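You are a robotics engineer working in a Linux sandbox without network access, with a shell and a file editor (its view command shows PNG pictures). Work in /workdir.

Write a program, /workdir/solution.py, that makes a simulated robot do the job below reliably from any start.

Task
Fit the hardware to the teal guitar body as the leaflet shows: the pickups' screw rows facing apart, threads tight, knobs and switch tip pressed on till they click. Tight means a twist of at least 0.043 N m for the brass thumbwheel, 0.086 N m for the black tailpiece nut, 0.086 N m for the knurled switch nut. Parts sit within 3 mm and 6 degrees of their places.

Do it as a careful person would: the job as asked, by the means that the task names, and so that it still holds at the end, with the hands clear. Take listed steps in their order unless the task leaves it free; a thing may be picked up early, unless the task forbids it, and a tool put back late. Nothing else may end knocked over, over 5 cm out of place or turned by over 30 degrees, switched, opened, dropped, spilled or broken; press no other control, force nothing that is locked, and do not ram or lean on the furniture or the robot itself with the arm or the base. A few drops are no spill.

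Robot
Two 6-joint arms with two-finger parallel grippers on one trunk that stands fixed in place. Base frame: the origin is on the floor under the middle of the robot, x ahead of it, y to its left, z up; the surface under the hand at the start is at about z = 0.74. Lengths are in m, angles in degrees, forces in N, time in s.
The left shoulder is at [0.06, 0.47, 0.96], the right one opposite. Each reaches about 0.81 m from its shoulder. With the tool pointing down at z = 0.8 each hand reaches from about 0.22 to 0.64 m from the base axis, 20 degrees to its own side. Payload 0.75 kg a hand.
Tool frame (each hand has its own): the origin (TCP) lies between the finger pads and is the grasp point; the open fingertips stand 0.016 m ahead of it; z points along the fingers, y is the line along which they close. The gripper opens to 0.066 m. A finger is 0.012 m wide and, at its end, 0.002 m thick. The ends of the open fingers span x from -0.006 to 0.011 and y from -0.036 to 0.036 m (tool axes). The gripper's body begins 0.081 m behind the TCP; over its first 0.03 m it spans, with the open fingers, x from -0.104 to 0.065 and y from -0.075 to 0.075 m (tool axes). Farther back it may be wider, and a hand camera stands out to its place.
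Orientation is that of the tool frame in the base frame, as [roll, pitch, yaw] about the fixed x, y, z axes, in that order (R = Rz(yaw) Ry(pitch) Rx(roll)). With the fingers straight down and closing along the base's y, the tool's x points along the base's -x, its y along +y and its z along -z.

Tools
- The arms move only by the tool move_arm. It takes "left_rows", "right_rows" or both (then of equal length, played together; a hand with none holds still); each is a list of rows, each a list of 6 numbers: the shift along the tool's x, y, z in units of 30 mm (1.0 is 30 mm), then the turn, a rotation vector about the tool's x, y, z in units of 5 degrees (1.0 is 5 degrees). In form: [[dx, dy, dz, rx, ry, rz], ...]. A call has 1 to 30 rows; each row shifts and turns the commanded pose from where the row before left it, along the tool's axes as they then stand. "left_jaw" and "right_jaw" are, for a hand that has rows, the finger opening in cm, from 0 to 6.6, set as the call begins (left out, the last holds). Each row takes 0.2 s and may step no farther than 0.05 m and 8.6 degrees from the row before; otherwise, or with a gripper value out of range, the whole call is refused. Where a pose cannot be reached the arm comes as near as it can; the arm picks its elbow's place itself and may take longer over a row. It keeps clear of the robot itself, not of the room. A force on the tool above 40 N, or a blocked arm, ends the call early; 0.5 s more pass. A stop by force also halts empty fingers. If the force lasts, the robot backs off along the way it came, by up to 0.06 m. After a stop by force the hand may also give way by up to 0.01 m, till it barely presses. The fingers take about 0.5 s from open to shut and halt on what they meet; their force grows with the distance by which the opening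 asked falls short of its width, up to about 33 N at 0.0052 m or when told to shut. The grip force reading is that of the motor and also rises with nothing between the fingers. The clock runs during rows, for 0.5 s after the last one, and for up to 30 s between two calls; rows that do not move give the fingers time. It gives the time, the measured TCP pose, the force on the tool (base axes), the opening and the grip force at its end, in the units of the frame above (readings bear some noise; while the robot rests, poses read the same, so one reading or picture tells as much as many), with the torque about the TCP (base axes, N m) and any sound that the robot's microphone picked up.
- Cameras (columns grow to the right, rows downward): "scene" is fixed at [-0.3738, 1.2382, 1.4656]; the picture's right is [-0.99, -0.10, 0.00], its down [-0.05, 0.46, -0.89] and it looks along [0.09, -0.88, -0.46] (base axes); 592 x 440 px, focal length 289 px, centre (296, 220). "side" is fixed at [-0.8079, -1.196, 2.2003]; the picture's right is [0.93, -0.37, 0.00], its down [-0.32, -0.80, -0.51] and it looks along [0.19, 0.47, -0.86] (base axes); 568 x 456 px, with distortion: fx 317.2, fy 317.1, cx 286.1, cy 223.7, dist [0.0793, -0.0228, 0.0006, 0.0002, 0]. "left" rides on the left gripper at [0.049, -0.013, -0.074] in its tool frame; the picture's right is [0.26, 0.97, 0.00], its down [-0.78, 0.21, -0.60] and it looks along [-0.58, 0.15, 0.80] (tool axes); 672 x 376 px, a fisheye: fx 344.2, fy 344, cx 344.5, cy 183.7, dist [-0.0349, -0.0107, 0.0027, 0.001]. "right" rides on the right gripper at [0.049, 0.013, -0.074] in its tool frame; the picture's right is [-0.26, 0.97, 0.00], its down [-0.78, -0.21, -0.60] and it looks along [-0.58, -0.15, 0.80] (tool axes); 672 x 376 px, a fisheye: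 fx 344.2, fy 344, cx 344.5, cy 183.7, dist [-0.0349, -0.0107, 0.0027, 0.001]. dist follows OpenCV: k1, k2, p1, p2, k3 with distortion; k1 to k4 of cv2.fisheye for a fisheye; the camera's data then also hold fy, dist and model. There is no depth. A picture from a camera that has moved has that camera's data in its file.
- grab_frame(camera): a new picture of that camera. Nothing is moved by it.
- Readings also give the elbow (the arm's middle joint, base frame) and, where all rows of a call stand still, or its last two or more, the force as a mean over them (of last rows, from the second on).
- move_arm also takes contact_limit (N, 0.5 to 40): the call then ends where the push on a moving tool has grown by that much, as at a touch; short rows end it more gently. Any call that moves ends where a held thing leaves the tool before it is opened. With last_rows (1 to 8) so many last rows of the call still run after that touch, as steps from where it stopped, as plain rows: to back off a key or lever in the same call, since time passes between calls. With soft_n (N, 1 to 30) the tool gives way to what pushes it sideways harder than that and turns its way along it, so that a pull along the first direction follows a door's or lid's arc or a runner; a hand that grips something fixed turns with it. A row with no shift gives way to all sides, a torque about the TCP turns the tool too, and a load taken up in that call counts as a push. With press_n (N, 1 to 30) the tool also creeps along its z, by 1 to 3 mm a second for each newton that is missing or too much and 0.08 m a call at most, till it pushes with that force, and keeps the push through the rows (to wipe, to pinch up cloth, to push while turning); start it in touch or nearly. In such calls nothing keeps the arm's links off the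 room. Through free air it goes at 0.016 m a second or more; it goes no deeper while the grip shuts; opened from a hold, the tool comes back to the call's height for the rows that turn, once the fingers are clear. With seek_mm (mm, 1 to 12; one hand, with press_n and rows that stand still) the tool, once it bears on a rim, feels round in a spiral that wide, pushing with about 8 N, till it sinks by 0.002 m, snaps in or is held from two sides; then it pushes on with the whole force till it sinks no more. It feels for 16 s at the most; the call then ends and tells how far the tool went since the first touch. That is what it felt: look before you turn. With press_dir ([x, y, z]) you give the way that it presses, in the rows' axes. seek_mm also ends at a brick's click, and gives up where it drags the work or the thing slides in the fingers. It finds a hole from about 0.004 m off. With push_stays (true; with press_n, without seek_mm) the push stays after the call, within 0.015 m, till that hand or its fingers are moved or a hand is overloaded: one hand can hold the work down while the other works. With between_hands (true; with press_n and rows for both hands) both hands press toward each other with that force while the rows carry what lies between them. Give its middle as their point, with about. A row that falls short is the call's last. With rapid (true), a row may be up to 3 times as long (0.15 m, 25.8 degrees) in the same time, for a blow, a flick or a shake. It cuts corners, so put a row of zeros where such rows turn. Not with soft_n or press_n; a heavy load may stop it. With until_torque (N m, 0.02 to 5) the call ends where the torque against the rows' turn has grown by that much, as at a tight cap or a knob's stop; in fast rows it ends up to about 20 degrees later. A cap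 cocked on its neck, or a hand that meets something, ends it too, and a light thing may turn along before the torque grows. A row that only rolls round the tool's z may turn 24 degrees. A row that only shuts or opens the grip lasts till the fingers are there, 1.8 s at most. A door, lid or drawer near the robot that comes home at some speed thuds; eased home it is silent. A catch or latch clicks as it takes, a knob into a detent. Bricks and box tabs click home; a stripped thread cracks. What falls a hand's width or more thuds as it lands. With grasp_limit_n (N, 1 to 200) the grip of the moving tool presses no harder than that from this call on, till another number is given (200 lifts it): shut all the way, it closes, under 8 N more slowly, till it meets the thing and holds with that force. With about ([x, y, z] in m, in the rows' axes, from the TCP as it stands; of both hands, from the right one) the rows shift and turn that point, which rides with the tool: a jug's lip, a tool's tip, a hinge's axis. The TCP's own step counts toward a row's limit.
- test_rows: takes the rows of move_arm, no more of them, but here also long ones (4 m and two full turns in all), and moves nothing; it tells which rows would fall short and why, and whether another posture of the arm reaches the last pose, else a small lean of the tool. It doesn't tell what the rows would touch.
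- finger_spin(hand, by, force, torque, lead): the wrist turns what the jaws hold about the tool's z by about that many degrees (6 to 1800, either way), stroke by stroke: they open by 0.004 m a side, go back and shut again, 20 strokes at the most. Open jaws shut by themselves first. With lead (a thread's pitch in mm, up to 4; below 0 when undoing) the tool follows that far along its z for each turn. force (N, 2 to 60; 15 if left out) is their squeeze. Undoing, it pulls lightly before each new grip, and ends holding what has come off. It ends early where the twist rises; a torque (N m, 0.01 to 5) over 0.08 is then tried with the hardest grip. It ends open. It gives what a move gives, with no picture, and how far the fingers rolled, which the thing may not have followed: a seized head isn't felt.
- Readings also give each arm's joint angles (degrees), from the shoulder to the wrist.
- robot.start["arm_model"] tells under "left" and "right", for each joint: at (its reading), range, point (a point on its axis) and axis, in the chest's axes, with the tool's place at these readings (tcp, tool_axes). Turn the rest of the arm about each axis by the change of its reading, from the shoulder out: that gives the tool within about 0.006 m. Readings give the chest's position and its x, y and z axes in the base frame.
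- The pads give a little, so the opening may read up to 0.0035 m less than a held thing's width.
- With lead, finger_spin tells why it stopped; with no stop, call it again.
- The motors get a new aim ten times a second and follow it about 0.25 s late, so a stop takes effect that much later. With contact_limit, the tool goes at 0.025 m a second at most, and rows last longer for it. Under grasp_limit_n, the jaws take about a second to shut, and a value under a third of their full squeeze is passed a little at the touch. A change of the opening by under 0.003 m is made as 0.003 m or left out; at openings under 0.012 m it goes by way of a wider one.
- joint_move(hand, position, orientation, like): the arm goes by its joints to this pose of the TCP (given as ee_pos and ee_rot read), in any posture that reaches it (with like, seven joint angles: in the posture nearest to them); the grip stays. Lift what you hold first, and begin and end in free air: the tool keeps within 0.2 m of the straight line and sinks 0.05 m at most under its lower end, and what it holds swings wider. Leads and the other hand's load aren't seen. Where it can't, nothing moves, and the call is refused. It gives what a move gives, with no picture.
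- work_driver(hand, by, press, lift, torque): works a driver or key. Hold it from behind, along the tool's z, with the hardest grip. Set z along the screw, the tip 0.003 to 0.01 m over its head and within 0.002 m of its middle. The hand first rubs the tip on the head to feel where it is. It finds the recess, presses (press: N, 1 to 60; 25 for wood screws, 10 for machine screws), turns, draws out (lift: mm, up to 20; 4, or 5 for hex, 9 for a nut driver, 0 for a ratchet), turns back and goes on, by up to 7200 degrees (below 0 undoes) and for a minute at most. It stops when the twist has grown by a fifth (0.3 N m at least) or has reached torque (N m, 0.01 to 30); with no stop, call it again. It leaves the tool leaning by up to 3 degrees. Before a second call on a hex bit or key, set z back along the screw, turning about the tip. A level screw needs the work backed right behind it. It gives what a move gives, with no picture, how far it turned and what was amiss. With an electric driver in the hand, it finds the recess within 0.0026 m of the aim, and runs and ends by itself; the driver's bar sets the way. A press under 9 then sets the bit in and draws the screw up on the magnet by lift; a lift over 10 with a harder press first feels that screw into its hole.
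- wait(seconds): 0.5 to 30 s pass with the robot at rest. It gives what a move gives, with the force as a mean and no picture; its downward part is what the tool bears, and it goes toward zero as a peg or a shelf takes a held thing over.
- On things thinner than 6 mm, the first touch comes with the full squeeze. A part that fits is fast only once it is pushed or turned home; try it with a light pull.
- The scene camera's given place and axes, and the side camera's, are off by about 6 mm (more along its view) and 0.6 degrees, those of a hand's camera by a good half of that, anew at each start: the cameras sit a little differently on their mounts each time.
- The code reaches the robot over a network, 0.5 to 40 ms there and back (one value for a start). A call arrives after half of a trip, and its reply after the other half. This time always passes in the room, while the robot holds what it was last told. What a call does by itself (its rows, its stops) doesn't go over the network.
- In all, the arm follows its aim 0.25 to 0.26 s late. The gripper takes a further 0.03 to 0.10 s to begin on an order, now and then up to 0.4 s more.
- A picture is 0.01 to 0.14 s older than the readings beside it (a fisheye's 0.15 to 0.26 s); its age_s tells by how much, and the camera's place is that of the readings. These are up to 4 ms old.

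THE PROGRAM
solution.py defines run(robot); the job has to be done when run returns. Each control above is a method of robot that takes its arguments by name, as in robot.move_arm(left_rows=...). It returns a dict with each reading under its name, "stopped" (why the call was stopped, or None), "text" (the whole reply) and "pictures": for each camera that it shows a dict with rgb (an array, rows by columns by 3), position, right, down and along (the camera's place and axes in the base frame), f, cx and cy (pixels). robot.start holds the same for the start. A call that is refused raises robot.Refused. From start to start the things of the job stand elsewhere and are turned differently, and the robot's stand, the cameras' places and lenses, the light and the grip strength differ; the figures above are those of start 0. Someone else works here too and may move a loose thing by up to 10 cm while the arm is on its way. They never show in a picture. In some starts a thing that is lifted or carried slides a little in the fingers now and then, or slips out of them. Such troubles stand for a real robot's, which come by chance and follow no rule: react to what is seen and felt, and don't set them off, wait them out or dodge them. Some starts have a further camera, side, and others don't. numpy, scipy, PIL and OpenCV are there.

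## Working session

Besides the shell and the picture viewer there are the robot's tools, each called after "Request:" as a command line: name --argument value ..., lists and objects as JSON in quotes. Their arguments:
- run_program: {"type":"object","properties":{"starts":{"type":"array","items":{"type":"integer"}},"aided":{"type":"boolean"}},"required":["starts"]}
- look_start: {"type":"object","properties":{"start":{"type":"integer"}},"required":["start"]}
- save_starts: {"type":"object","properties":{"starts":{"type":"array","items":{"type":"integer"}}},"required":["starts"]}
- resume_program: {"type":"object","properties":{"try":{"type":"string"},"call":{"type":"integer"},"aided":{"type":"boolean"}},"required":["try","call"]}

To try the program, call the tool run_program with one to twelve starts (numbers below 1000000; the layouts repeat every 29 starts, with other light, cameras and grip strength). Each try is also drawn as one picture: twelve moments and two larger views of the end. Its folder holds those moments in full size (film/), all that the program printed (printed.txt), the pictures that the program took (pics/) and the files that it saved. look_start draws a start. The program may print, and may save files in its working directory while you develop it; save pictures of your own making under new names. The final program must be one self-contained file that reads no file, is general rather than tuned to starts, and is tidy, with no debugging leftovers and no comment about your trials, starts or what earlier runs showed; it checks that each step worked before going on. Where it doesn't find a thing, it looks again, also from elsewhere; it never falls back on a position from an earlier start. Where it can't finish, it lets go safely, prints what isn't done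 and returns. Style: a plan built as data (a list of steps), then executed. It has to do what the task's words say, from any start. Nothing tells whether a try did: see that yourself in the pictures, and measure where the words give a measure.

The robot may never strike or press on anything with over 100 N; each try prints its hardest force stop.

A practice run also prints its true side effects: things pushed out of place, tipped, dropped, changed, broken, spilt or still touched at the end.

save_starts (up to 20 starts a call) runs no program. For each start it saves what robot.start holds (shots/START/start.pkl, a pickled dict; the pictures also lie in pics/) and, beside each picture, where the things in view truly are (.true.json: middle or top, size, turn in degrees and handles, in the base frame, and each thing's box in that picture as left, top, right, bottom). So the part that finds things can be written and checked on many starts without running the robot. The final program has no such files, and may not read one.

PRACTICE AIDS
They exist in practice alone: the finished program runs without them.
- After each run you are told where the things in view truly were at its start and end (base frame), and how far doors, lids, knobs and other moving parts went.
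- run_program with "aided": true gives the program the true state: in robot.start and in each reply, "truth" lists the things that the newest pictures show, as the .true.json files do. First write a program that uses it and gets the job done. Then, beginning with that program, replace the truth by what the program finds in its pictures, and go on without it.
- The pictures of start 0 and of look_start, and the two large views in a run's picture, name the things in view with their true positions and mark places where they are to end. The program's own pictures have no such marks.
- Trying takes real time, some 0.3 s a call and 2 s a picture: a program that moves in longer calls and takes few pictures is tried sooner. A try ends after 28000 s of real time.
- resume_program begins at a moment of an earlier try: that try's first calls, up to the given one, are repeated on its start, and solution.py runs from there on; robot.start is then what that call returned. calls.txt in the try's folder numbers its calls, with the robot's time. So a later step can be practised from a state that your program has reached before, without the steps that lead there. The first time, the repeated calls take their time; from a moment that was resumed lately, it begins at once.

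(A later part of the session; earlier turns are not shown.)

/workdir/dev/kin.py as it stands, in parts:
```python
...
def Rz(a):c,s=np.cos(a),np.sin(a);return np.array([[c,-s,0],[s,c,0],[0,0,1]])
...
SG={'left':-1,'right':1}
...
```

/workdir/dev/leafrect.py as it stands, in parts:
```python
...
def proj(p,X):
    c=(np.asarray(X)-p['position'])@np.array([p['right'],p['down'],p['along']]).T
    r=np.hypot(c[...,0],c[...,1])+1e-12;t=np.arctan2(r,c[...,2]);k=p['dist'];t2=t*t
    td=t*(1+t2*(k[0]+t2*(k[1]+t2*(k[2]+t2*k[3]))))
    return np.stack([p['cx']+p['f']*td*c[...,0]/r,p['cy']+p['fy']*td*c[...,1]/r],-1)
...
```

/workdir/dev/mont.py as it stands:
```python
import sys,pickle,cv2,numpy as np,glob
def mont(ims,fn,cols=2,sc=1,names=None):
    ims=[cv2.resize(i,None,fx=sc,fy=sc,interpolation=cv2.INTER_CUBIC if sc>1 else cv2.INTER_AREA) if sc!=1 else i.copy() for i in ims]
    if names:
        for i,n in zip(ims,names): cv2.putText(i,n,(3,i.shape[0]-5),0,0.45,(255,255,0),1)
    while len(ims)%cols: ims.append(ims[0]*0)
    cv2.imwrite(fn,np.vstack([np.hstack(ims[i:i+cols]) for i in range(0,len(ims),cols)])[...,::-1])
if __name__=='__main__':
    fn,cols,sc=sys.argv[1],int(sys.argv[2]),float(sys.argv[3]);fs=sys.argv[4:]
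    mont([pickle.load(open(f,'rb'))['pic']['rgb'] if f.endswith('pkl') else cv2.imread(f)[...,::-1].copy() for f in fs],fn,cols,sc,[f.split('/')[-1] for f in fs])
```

View /workdir/pics/a.png

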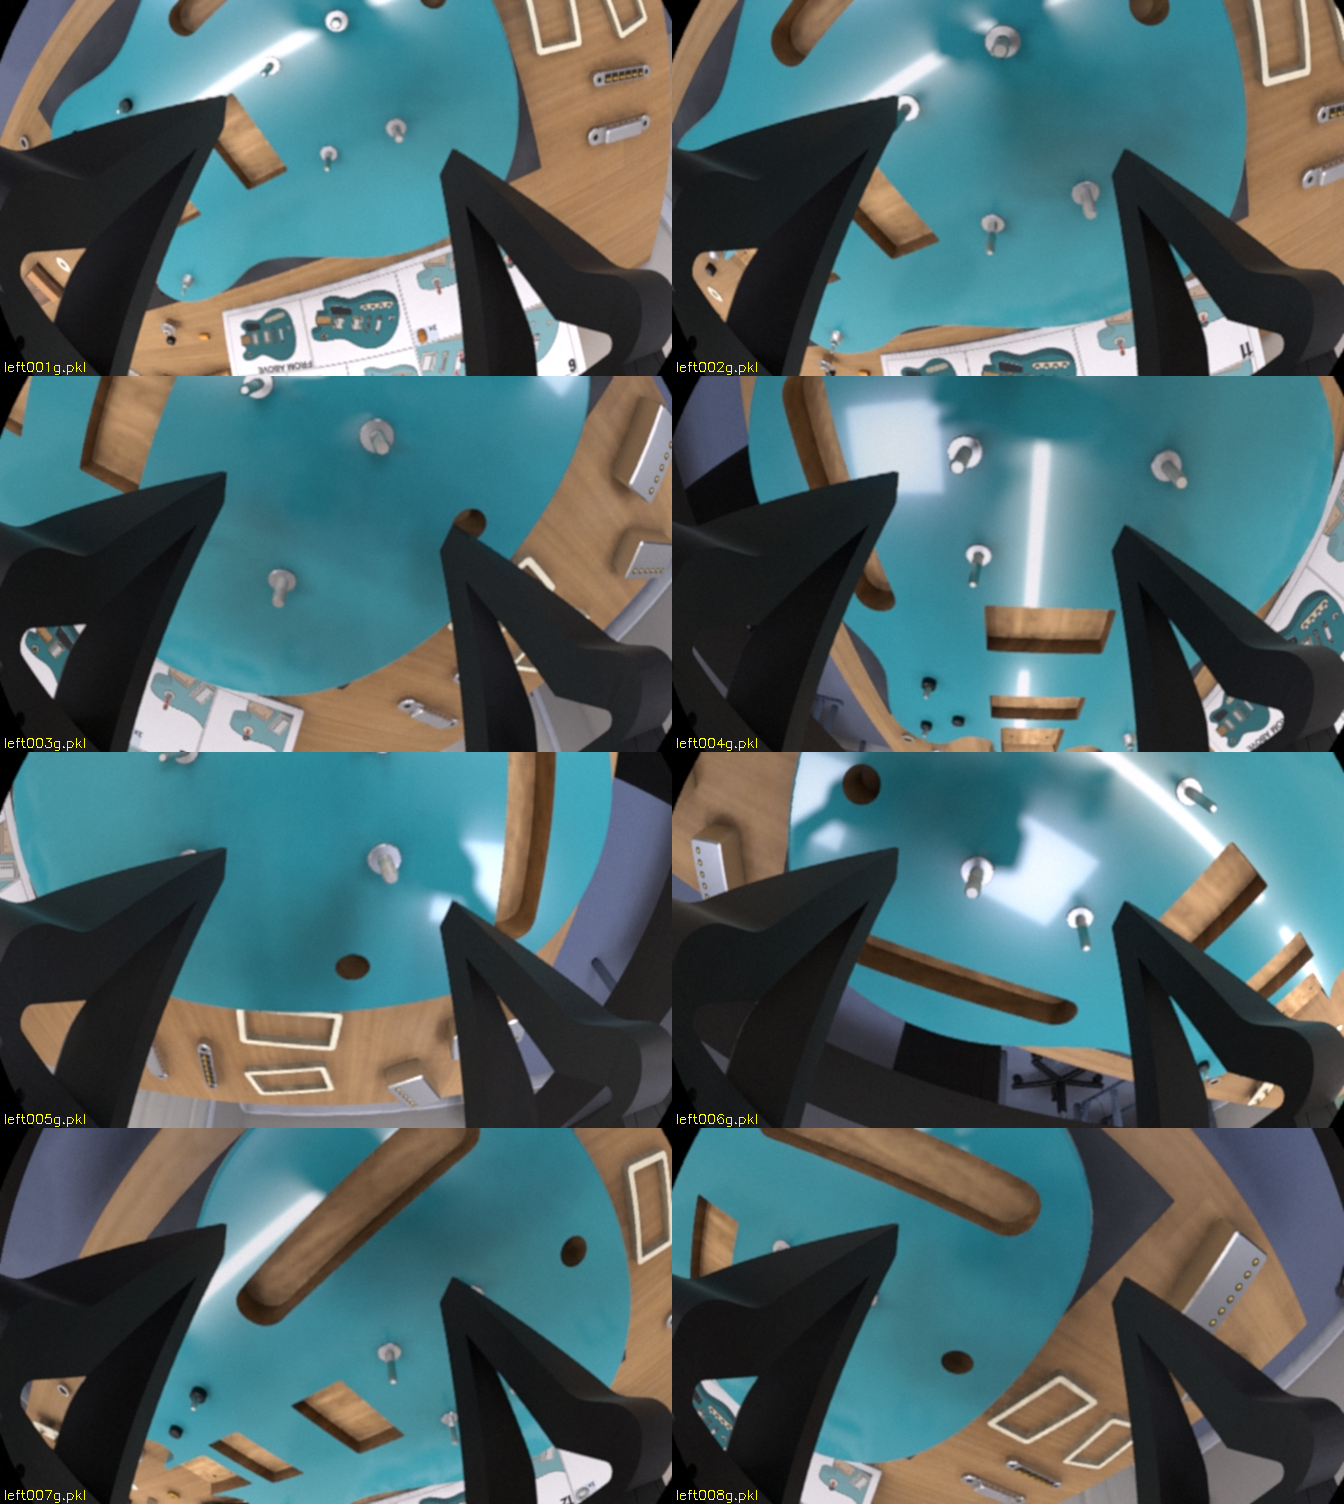

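View /workdir/pics/b.png

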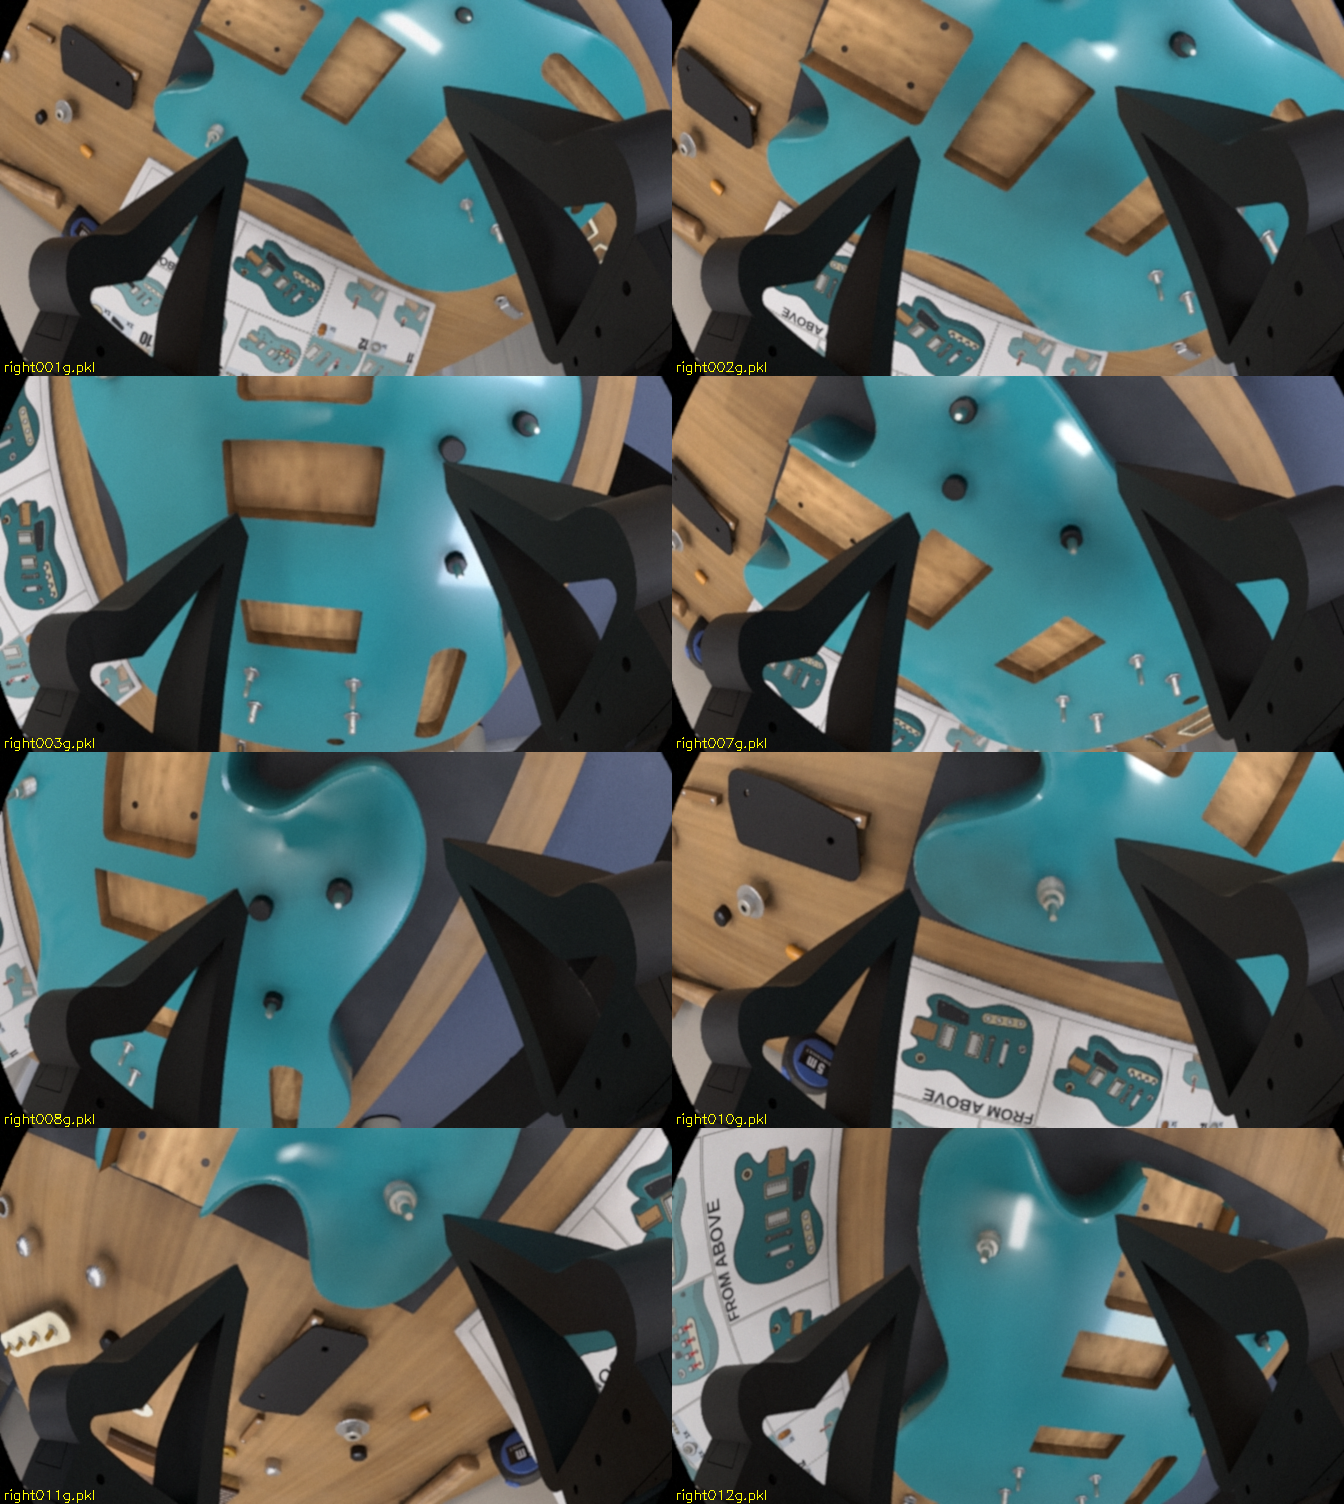

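```bash
cd /workdir; python3 dev/mont.py pics/a.png 2 1 runs/007_start0/left01[6-9]t.pkl runs/007_start0/right01[6-9]t.pkl ; python3 dev/mont.py pics/b.png 2 1 runs/007_start19/right01[6-9]t.pkl runs/007_start19/right02*t.pkl  runs/007_start26/right01[69]t.pkl; python3 -c "
import pickle,glob
for s in [0,19,26,14]:
  T={}
  for f in sorted(glob.glob(f'runs/007_start{s}/*.pkl')):
    for t in pickle.load(open(f,'rb'))['truth']: T[(t['name'],tuple(t['centre']))]=t
  print(s,len(T))
  for t in sorted(T.values(),key=lambda t:t['name']):
    if any(k in t['name'] for k in ['switch','knob']) or s==0 and t['name'][:5] not in ('cream','cover','black','brass','teal ','chrom'): print({k:v for k,v in t.items() if k!='box'})
"
```

```text
0 24
{'name': 'amber switch tip', 'centre': [0.692, -0.273, 0.746], 'size': [0.012, 0.012, 0.018], 'yaw': -105.0, 'tilt': 90, 'foot_top_z': [0.74, 0.752]}
{'name': 'chrome dome knob', 'centre': [0.41, -0.264, 0.75], 'size': [0.019, 0.019, 0.019], 'yaw': 108.0, 'tilt': 0, 'foot_top_z': [0.74, 0.759]}
{'name': 'chrome dome knob', 'centre': [0.624, -0.443, 0.75], 'size': [0.019, 0.019, 0.019], 'yaw': -29.0, 'tilt': 0, 'foot_top_z': [0.74, 0.759]}
{'name': 'chrome dome knob', 'centre': [0.33, -0.274, 0.75], 'size': [0.019, 0.019, 0.019], 'yaw': 9.0, 'tilt': 0, 'foot_top_z': [0.74, 0.759]}
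{'name': 'chrome dome knob', 'centre': [0.512, -0.439, 0.75], 'size': [0.019, 0.019, 0.019], 'yaw': -52.0, 'tilt': 0, 'foot_top_z': [0.74, 0.759]}
{'name': 'guitar body leaflet', 'centre': [0.753, 0.021, 0.873], 'size': [0.42, 0.193, 0.265], 'yaw': -92.0, 'tilt': 0, 'foot_top_z': [0.74, 1.005]}
{'name': 'knurled switch nut', 'centre': [0.289, -0.258, 0.743], 'size': [0.019, 0.019, 0.007], 'yaw': -38.0, 'tilt': 0, 'foot_top_z': [0.74, 0.747]}
{'name': 'output jack', 'centre': [0.644, -0.309, 0.753], 'size': [0.03, 0.03, 0.026], 'yaw': -110.0, 'tilt': 0, 'foot_top_z': [0.74, 0.766]}
{'name': 'round switch plate', 'centre': [0.46, -0.433, 0.741], 'size': [0.034, 0.034, 0.002], 'yaw': -93.0, 'tilt': 0, 'foot_top_z': [0.74, 0.742]}
{'name': 'six-saddle bridge', 'centre': [0.551, 0.368, 0.747], 'size': [0.014, 0.088, 0.014], 'yaw': -11.0, 'tilt': 0, 'foot_top_z': [0.74, 0.754]}
{'name': 'tape measure', 'centre': [0.84, -0.26, 0.773], 'size': [0.072, 0.032, 0.067], 'yaw': -115.0, 'tilt': 1, 'foot_top_z': [0.74, 0.807]}
19 23
{'name': 'chrome dome knob', 'centre': [0.438, -0.351, 0.75], 'size': [0.019, 0.019, 0.019], 'yaw': -77.0, 'tilt': 0, 'foot_top_z': [0.74, 0.759]}
{'name': 'chrome dome knob', 'centre': [0.308, -0.125, 0.75], 'size': [0.019, 0.019, 0.019], 'yaw': -125.0, 'tilt': 0, 'foot_top_z': [0.74, 0.759]}
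{'name': 'chrome dome knob', 'centre': [0.441, -0.296, 0.75], 'size': [0.019, 0.019, 0.019], 'yaw': -45.0, 'tilt': 0, 'foot_top_z': [0.74, 0.759]}
{'name': 'chrome dome knob', 'centre': [0.542, -0.346, 0.75], 'size': [0.019, 0.019, 0.019], 'yaw': -175.0, 'tilt': 0, 'foot_top_z': [0.74, 0.759]}
{'name': 'knurled switch nut', 'centre': [0.762, -0.379, 0.743], 'size': [0.019, 0.019, 0.007], 'yaw': -58.0, 'tilt': 0, 'foot_top_z': [0.74, 0.747]}
{'name': 'round switch plate', 'centre': [0.636, -0.447, 0.747], 'size': [0.034, 0.034, 0.002], 'yaw': -60.0, 'tilt': 20, 'foot_top_z': [0.738, 0.756]}
26 27
{'name': 'amber switch tip', 'centre': [0.697, -0.294, 0.746], 'size': [0.012, 0.012, 0.018], 'yaw': 156.0, 'tilt': 90, 'foot_top_z': [0.74, 0.752]}
{'name': 'chrome dome knob', 'centre': [0.407, -0.252, 0.75], 'size': [0.019, 0.019, 0.019], 'yaw': -6.0, 'tilt': 0, 'foot_top_z': [0.74, 0.759]}
{'name': 'chrome dome knob', 'centre': [0.487, -0.351, 0.75], 'size': [0.019, 0.019, 0.019], 'yaw': -143.0, 'tilt': 0, 'foot_top_z': [0.74, 0.759]}
{'name': 'chrome dome knob', 'centre': [0.328, -0.321, 0.75], 'size': [0.019, 0.019, 0.019], 'yaw': -1.0, 'tilt': 0, 'foot_top_z': [0.74, 0.759]}
{'name': 'chrome dome knob', 'centre': [0.456, -0.233, 0.75], 'size': [0.019, 0.019, 0.019], 'yaw': 29.0, 'tilt': 0, 'foot_top_z': [0.74, 0.759]}
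{'name': 'knurled switch nut', 'centre': [0.315, -0.356, 0.743], 'size': [0.019, 0.019, 0.007], 'yaw': 89.0, 'tilt': 0, 'foot_top_z': [0.74, 0.747]}
{'name': 'round switch plate', 'centre': [0.541, -0.314, 0.741], 'size': [0.034, 0.034, 0.002], 'yaw': -62.0, 'tilt': 0, 'foot_top_z': [0.74, 0.742]}
14 22
{'name': 'amber switch tip', 'centre': [0.525, -0.236, 0.746], 'size': [0.012, 0.012, 0.018], 'yaw': -49.0, 'tilt': 90, 'foot_top_z': [0.74, 0.752]}
{'name': 'chrome dome knob', 'centre': [0.424, -0.458, 0.75], 'size': [0.019, 0.019, 0.019], 'yaw': -42.0, 'tilt': 0, 'foot_top_z': [0.74, 0.759]}
{'name': 'chrome dome knob', 'centre': [0.591, -0.441, 0.75], 'size': [0.019, 0.019, 0.019], 'yaw': 100.0, 'tilt': 0, 'foot_top_z': [0.74, 0.759]}
{'name': 'chrome dome knob', 'centre': [0.644, -0.209, 0.75], 'size': [0.019, 0.019, 0.019], 'yaw': 85.0, 'tilt': 0, 'foot_top_z': [0.74, 0.759]}
{'name': 'chrome dome knob', 'centre': [0.46, -0.292, 0.75], 'size': [0.019, 0.019, 0.019], 'yaw': -70.0, 'tilt': 0, 'foot_top_z': [0.74, 0.759]}
{'name': 'knurled switch nut', 'centre': [0.412, -0.23, 0.743], 'size': [0.019, 0.019, 0.007], 'yaw': 5.0, 'tilt': 0, 'foot_top_z': [0.74, 0.747]}
{'name': 'round switch plate', 'centre': [0.685, -0.345, 0.741], 'size': [0.034, 0.034, 0.002], 'yaw': -57.0, 'tilt': 0, 'foot_top_z': [0.74, 0.742]}
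```

View /workdir/pics/a.png

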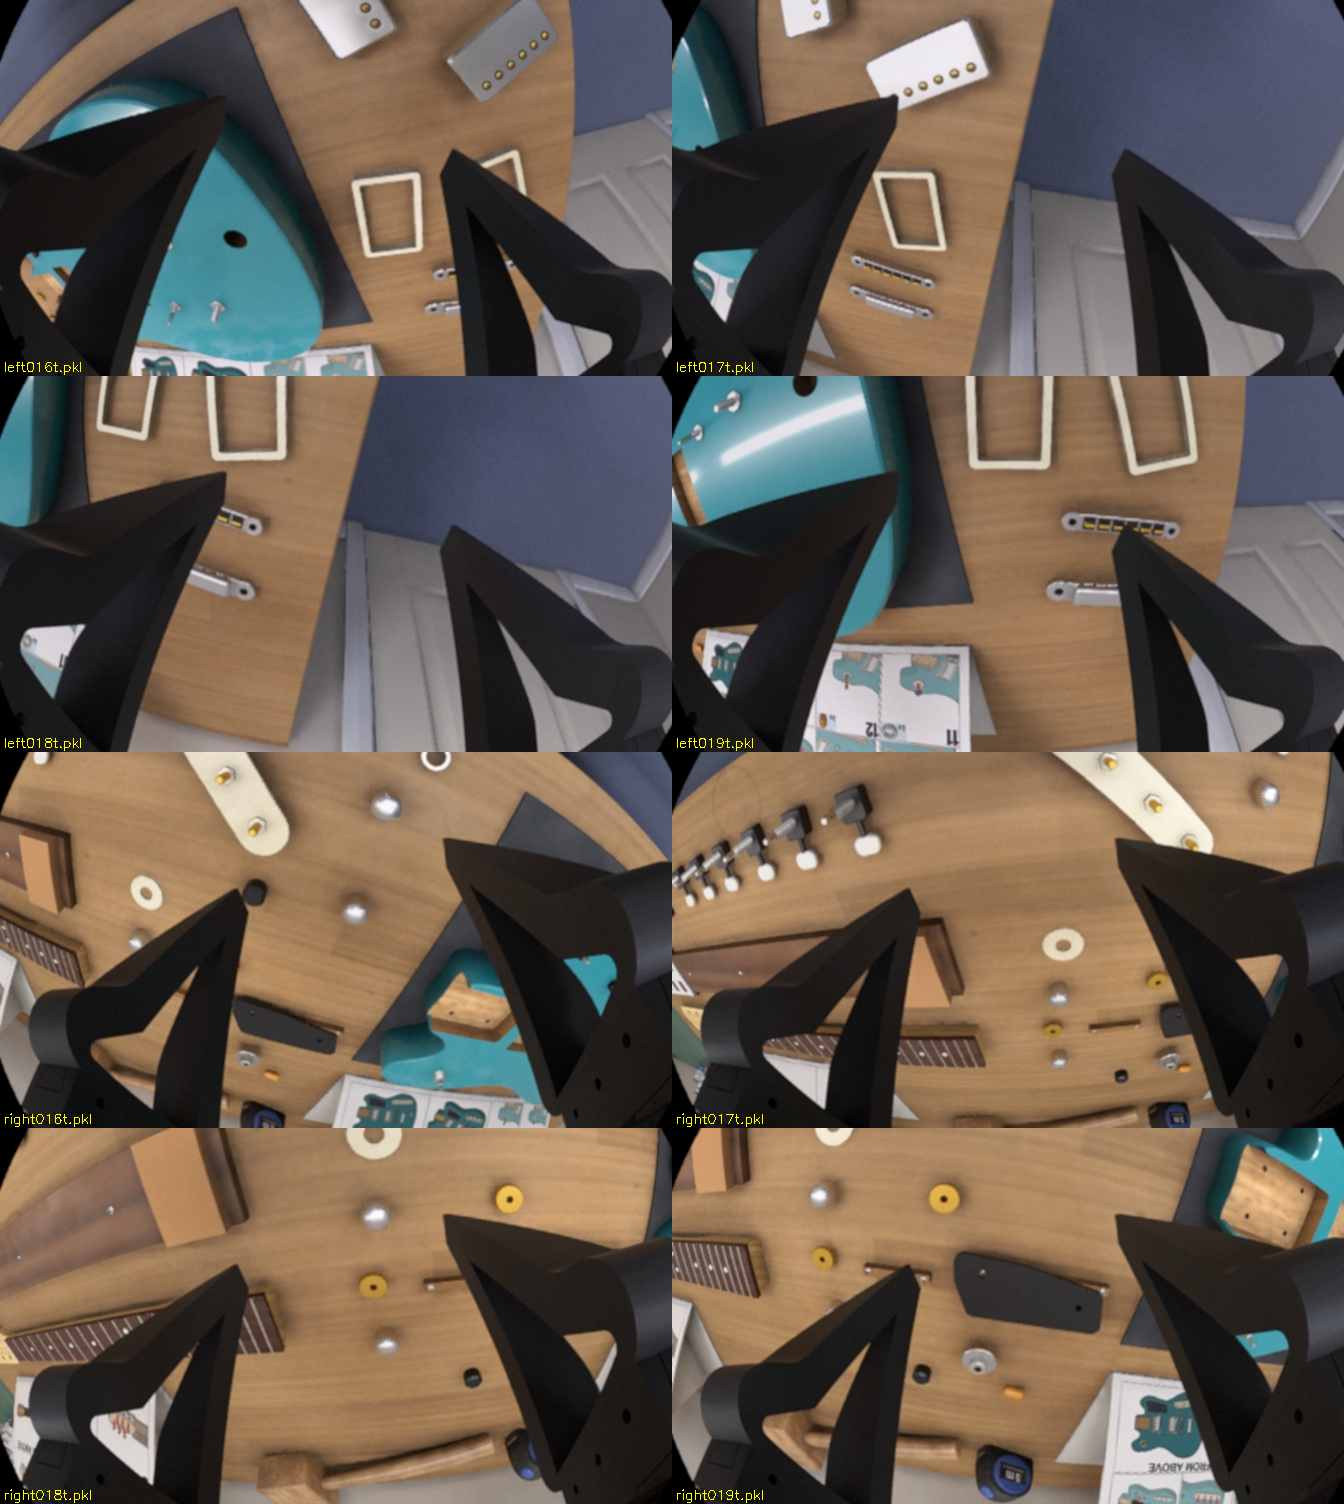

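View /workdir/pics/b.png

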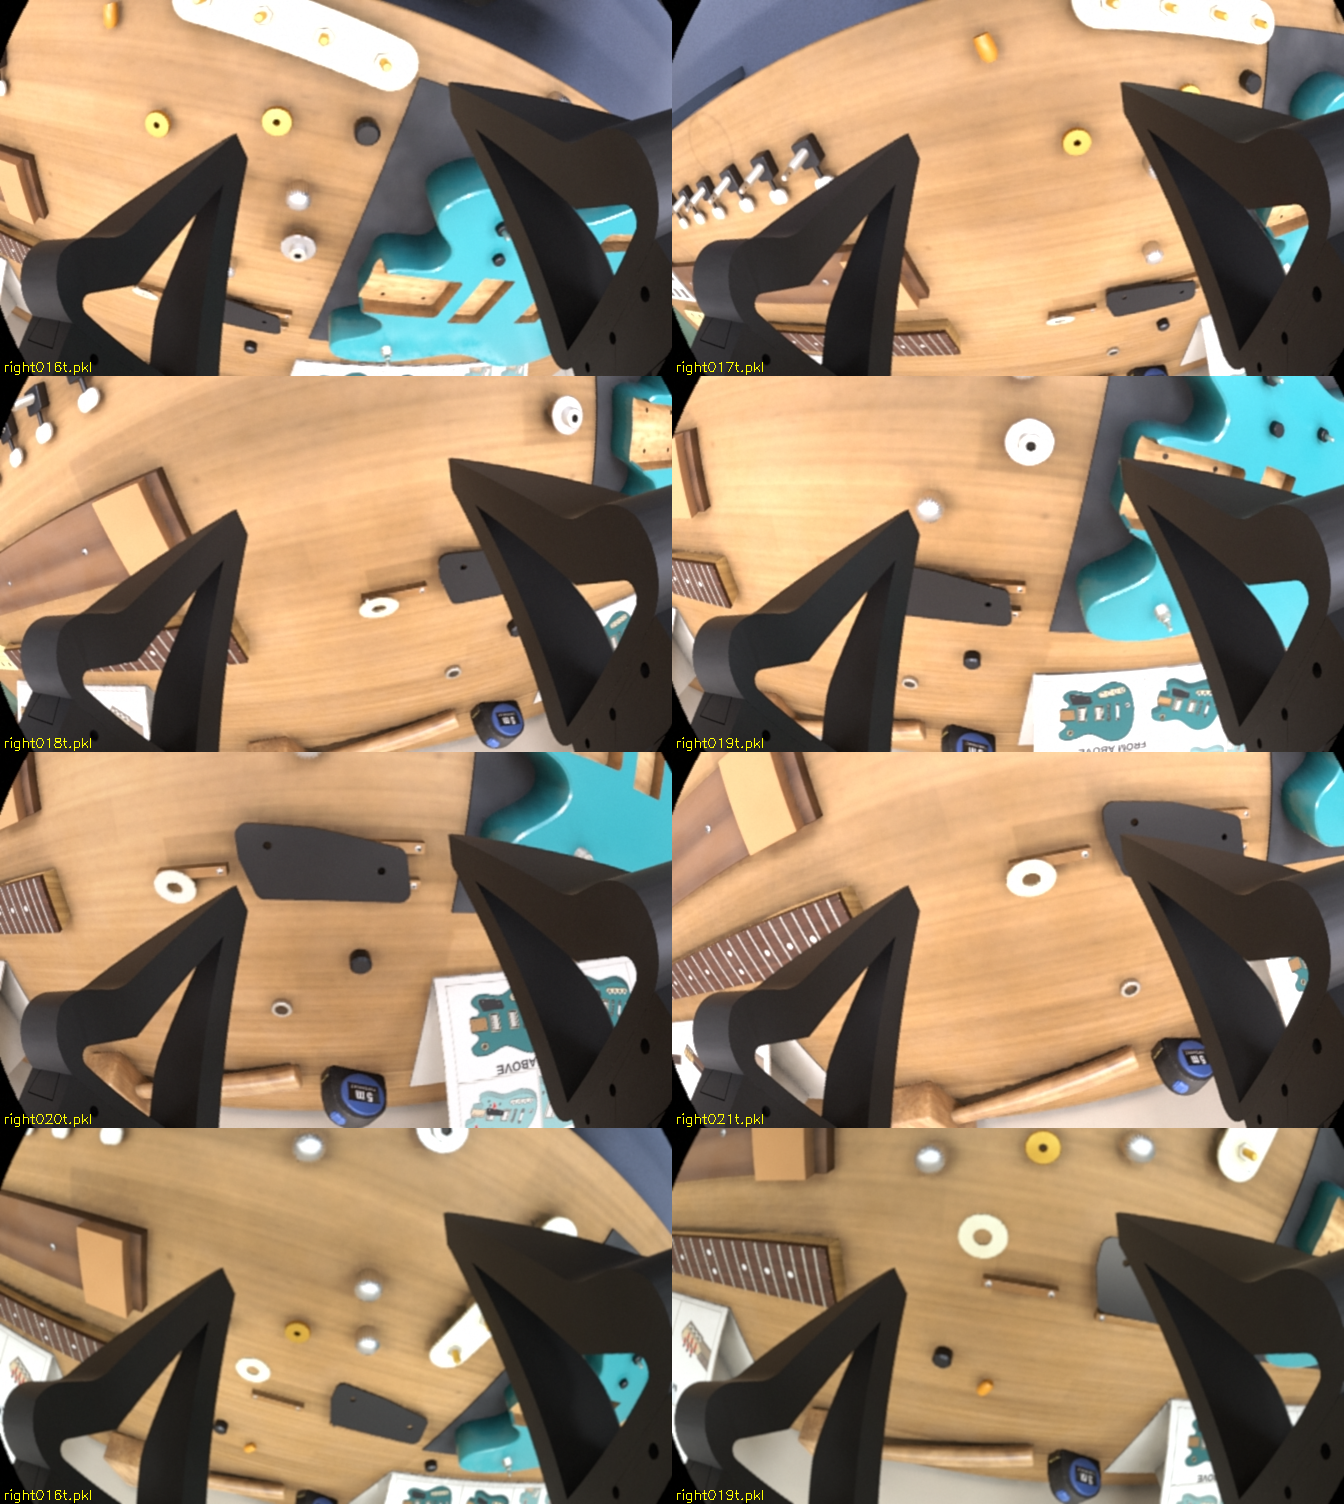

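```bash
cd /workdir; cat > dev/cam.py <<'EOF'
import sys;sys.path.insert(0,'/workdir/dev')
from kin import *
from mont import mont
import cv2,pickle,glob
K=np.array([344.2,344.0,344.5,183.7]);KD=np.array([-0.0349,-0.0107,0.0027,0.001])
def proj(c,K=K,k=KD):
    r=np.hypot(c[...,0],c[...,1])+1e-12;t=np.arctan2(r,c[...,2]);t2=t*t
    s=t*(1+t2*(k[0]+t2*(k[1]+t2*(k[2]+t2*k[3]))))/r
    return np.stack([K[2]+K[0]*s*c[...,0],K[3]+K[1]*s*c[...,1]],-1)
def unproj(uv,K=K,k=KD):
    uv=np.asarray(uv,float);x=(uv[...,0]-K[2])/K[0];y=(uv[...,1]-K[3])/K[1];td=np.hypot(x,y)+1e-12;t=td.copy()
    for _ in range(8):
        t2=t*t;t=t-(t*(1+t2*(k[0]+t2*(k[1]+t2*(k[2]+t2*k[3]))))-td)/(1+t2*(3*k[0]+t2*(5*k[1]+t2*(7*k[2]+t2*9*k[3]))))
    s=np.sin(t)/td;return np.stack([x*s,y*s,np.cos(t)],-1)
def pose(p):
    R=np.array([p['right'],p['down'],p['along']]).T;u,_,v=np.linalg.svd(R);return np.array(p['position'],float),u@v
def ortho(rgb,C,R,z,x0,x1,y0,y1,res=0.0005,B=None,grid=0.01):
    u,v=np.meshgrid(np.arange(x0,x1,res),np.arange(y1,y0,-res));X=np.stack([u,v,u*0+z],-1)
    if B is not None: X=X@B[1].T+B[0]
    m=proj((X-C)@R).astype(np.float32);im=cv2.remap(rgb,m[...,0],m[...,1],cv2.INTER_CUBIC)
    if grid:
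        o=im.copy()
        for k in range(int(np.ceil(x0/grid)),int(x1/grid)+1):
            a=int(round((k*grid-x0)/res));cv2.line(o,(a,0),(a,9999),(255,255,0) if k%5==0 else (255,255,255),1)
            if k%2==0:cv2.putText(im,f'{k*grid*1000:.0f}',(a-10,10),0,0.35,(255,0,0),1)
        for k in range(int(np.ceil(y0/grid)),int(y1/grid)+1):
            a=int(round((y1-k*grid)/res));cv2.line(o,(0,a),(9999,a),(255,255,0) if k%5==0 else (255,255,255),1)
            if k%2==0:cv2.putText(im,f'{k*grid*1000:.0f}',(0,a+4),0,0.35,(255,0,0),1)
        im=cv2.addWeighted(im,0.8,o,0.2,0)
    return im
def load(f): return pickle.load(open(f,'rb'))
EOF
python3 -c "
import sys;sys.path.insert(0,'dev')
from cam import *
B=(np.array([.447,.027,0]),Rz(-np.pi/2));ims=[]
for f in ['left015g','right015g','left014g','right001g']:
    d=load(f'runs/007_start0/{f}.pkl');ims.append(ortho(d['pic']['rgb'],*pose(d['pic']),0.783,-.22,.22,-.17,.17,0.0006,B))
mont(ims,'pics/a.png')
"
```

```text
(no output)
```

View /workdir/pics/a.png

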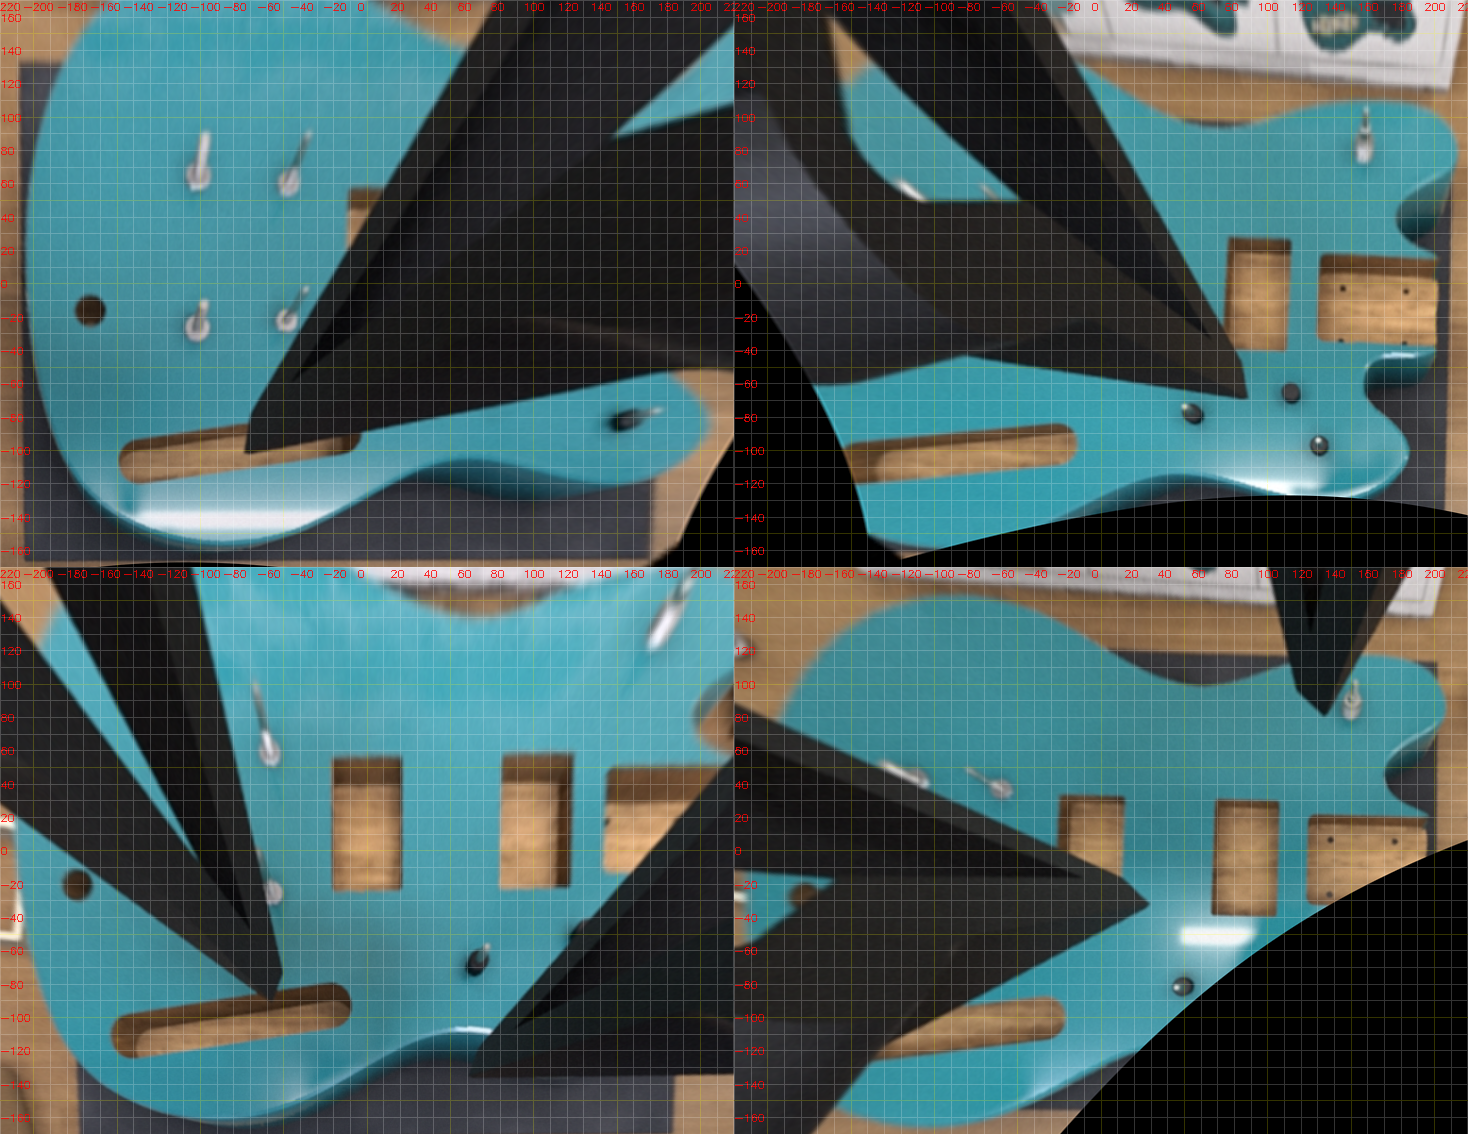

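```bash
cd /workdir; cat > dev/gba.py <<'EOF'
from cam import *
from scipy.optimize import least_squares
from scipy import ndimage as ndi
ZT=0.783
def rrect(cx,cy,w,h,r,ang=0,n=(10,16,3)):
    P=[];N=[]
    for k in range(4):
        a=k*np.pi/2;nx=np.array([np.cos(a),np.sin(a)]);t=np.array([-nx[1],nx[0]]);d,l=((w/2,h/2),(h/2,w/2))[k%2];m=n[1-k%2]
        for s in (np.arange(m)+.5)/m*2-1: P.append(nx*d+t*s*(l-r));N.append(nx)
        for b in (np.arange(n[2])+.5)/n[2]*np.pi/2:
            v=nx*np.cos(b)+t*np.sin(b);P.append(nx*(d-r)+t*(l-r)+r*v);N.append(v)
    R=Rz(ang)[:2,:2];return np.array(P)@R.T+[cx,cy],np.array(N)@R.T
def circ(cx,cy,r,n=20):
    a=np.arange(n)/n*2*np.pi;N=np.c_[np.cos(a),np.sin(a)];return N*r+[cx,cy],N
M0=dict(c1x=-5,c2x=91,cy=0,cw=40,ch=72,cr=2,px=128,pw=56,pr=6,sx=-85,sy=-105,sl=146,sw=24,sa=0.11,jx=-175,jy=-27,jr=8.5,bx=-57,by=37,br=6,bz=1.5,tx=-107,ty=41,tr=7,tz=1.5)
def model(m):
    C=[]
    for x in (m['c1x'],m['c2x']):C.append(rrect(x,m['cy'],m['cw'],m['ch'],m['cr'],n=(10,16,1))+(0,))
    P,N=rrect(m['px']+50,m['cy'],100,m['pw'],m['pr'],n=(20,12,2));k=np.arange(len(P));idx=POCK;C.append((P[idx],N[idx],0))
    C.append(rrect(m['sx'],m['sy'],m['sl'],m['sw'],m['sw']/2,m['sa'],n=(24,0,6))+(0,))
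    C.append(circ(m['jx'],m['jy'],m['jr'])+(0,))
    for a in 'bt':
        for s in(-1,1):C.append(circ(m[a+'x'],m['cy']+s*m[a+'y'],m[a+'r'],14)+(m[a+'z'],))
    X=np.vstack([np.c_[P,np.full(len(P),z)] for P,N,z in C])/1000+[0,0,ZT];N=np.vstack([np.c_[N,N[:,0]*0] for P,N,z in C])
    return X,N,np.concatenate([[i]*len(c[0]) for i,c in enumerate(C)])
POCK=np.where(rrect(0,0,100,56,6,n=(20,12,2))[0][:,0]<5)[0]
def feats(rgb):
    f=cv2.GaussianBlur(rgb.astype(np.float32),(0,0),0.7);t=(f[...,1]+f[...,2])/2-f[...,0]
    return f,t
def fingermask(rgbs):
    m=np.array([cv2.GaussianBlur(r,(0,0),1).max(2) for r in rgbs]);s=np.sort(m,0)[-2]
    k=(s<0.42*np.median(s[s>100])+10).astype(np.uint8);k=cv2.morphologyEx(k,cv2.MORPH_OPEN,np.ones((3,3)))
    return cv2.dilate(k,np.ones((9,9)))>0
def coarse(rgb,mask,C,R,m):
    f,t=feats(rgb);v=f.max(2)
    lab=np.where(t>0.18*v,1,np.where(t<-0.08*v,-1,0)).astype(np.float32)*~mask
    res=0.002;O=ortho(lab,C,R,ZT,-.27,.27,-.22,.22,res,grid=0)
    u,w=np.meshgrid(np.arange(-.27,.27,res),np.arange(.22,-.22,-res));O*=np.clip(0.2/np.linalg.norm(np.stack([u,w,u*0+ZT],-1)-C,axis=-1),0,1.5)**2
    X,N,I=model(m);best=None
    for sc in np.arange(.86,1.16,.04):
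        for a in np.radians(np.arange(-6,7,3)):
            T=np.zeros((170,220),np.float32)
            def px(P):Q=(P[:,:2]-C[:2])@Rz(a)[:2,:2].T*sc+C[:2];return np.round(np.c_[(Q[:,0]+.22)/res,(.17-Q[:,1])/res]).astype(np.int32)
            for i in range(9):cv2.fillPoly(T,[cv2.convexHull(px(X[I==i]))],1)
            T=cv2.GaussianBlur(T,(0,0),5)-cv2.GaussianBlur(T,(0,0),1)
            S=cv2.matchTemplate(O.astype(np.float32),T,cv2.TM_CCORR);_,mx,_,l=cv2.minMaxLoc(S)
            if best is None or mx>best[0]:best=(mx,sc,a,np.array([l[0]-25,25-l[1]])*res)
    _,sc,a,d=best
    return np.r_[C[:2]-Rz(-a)[:2,:2]@d/sc,ZT+(C[2]-ZT)/sc],Rz(-a)@R
def search(F,mask,C,R,X,N,I,rng):
    f,t=F;c=(X-C)@R;uv=proj(c);T=np.c_[-N[:,1],N[:,0],N[:,2]]
    tt=proj((X+T*1e-4-C)@R)-uv;n=np.c_[tt[:,1],-tt[:,0]];n/=np.linalg.norm(n,axis=1,keepdims=True);n*=np.sign(((proj((X+N*1e-4-C)@R)-uv)*n).sum(1))[:,None]
    s=np.arange(-rng-2,rng+2.01,0.5);P=(uv[:,None]+s[None,:,None]*n[:,None]).astype(np.float32)
    pr=cv2.remap(t,P[...,0],P[...,1],cv2.INTER_LINEAR);bad=cv2.remap(mask.astype(np.float32),P[...,0],P[...,1],cv2.INTER_LINEAR,borderValue=1)>0
    g=ndi.gaussian_filter1d(pr,1.5,axis=1,order=1)*2;sc=g*np.exp(-.5*(s/rng/.8)**2);sc[:,:4]=sc[:,-4:]=0
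    k=np.clip(sc.argmax(1),2,len(s)-3);i=np.arange(len(X))
    for _ in range(2):k=np.clip(k+np.argmax([g[i,k-1],g[i,k],g[i,k+1]],0)-1,1,len(s)-2)
    a,b,d=g[i,k-1],g[i,k],g[i,k+1];off=s[k]+0.25*(a-d)/np.minimum(a-2*b+d,-1e-6)
    good=(b>8)&(b>=a)&(b>=d)&~bad.any(1)&(c[:,2]>0)&(np.linalg.norm(X-C,axis=1)<0.3)
    return np.where(good)[0],(uv+n*off[:,None])[good],n[good]
def upd(C,R,x): return C+x[:3]/1000,Rot.from_rotvec(x[3:]/100).as_matrix()@R
def refine(F,mask,C,R,m,rngs=(14,9,6,4,2.5)):
    X,N,I=model(m);C0,R0=C,R;x=np.zeros(6)
    for rng in rngs:
        k,u,n=search(F,mask,C,R,X,N,I,rng)
        def r(x):
            c,Rr=upd(C0,R0,x);return np.r_[((proj((X[k]-c)@Rr)-u)*n).sum(1),x/[15,15,15,6,6,6]]
        x=least_squares(r,x,loss='soft_l1' if rng>5 else 'cauchy',f_scale=rng/5).x;C,R=upd(C0,R0,x)
    k,u,n=search(F,mask,C,R,X,N,I,2.5);return C,R,(k,u,n)
def draw(rgb,C,R,X,obs=None,sc=1):
    im=cv2.resize(rgb,None,fx=sc,fy=sc,interpolation=cv2.INTER_CUBIC) if sc!=1 else rgb.copy()
    for p in proj((X-C)@R):
        if np.all(abs(p)<2000):cv2.circle(im,tuple(np.round(((p+.5)*sc-.5)*16).astype(int)),8,(255,0,0),-1,cv2.LINE_AA,4)
    if obs is not None:
        for p in obs:cv2.circle(im,tuple(np.round(((p+.5)*sc-.5)*16).astype(int)),8,(255,255,0),-1,cv2.LINE_AA,4)
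    return im
if __name__=='__main__':
    V=[]
    for s in (0,19,26,14):
        for h in SG:
            ds=[load(f) for f in sorted(glob.glob(f'runs/007_start{s}/{h}*.pkl'))];mask=fingermask([d['pic']['rgb'] for d in ds])
            b=[t for t in ds[0]['truth'] if 'body' in t['name']][0];Bp=np.array(b['centre'])*[1,1,0];BR=Rz(np.radians(b['yaw']))
            for i,d in enumerate(ds[:15]):
                C,R=pose(d['pic']);C,R=BR.T@(C-Bp),BR.T@R;F=feats(d['pic']['rgb'])
                C1,R1=coarse(d['pic']['rgb'],mask,C,R,M0);C2,R2,o=refine(F,mask,C1,R1,M0)
                V.append(dict(s=s,h=h,i=i,d=d,mask=mask,Bp=Bp,BR=BR,C0=C,R0=R,C=C2,R=R2,o=o))
    pickle.dump(V,open('dev/V.pkl','wb'))
    mont([draw(v['d']['pic']['rgb'],v['C'],v['R'],model(M0)[0],v['o'][1]) for v in V[:30:2]],'pics/a.png',3,0.75)
EOF
time python3 dev/gba.py
```

```text
real	0m31.984s
user	0m31.309s
sys	0m0.800s
```

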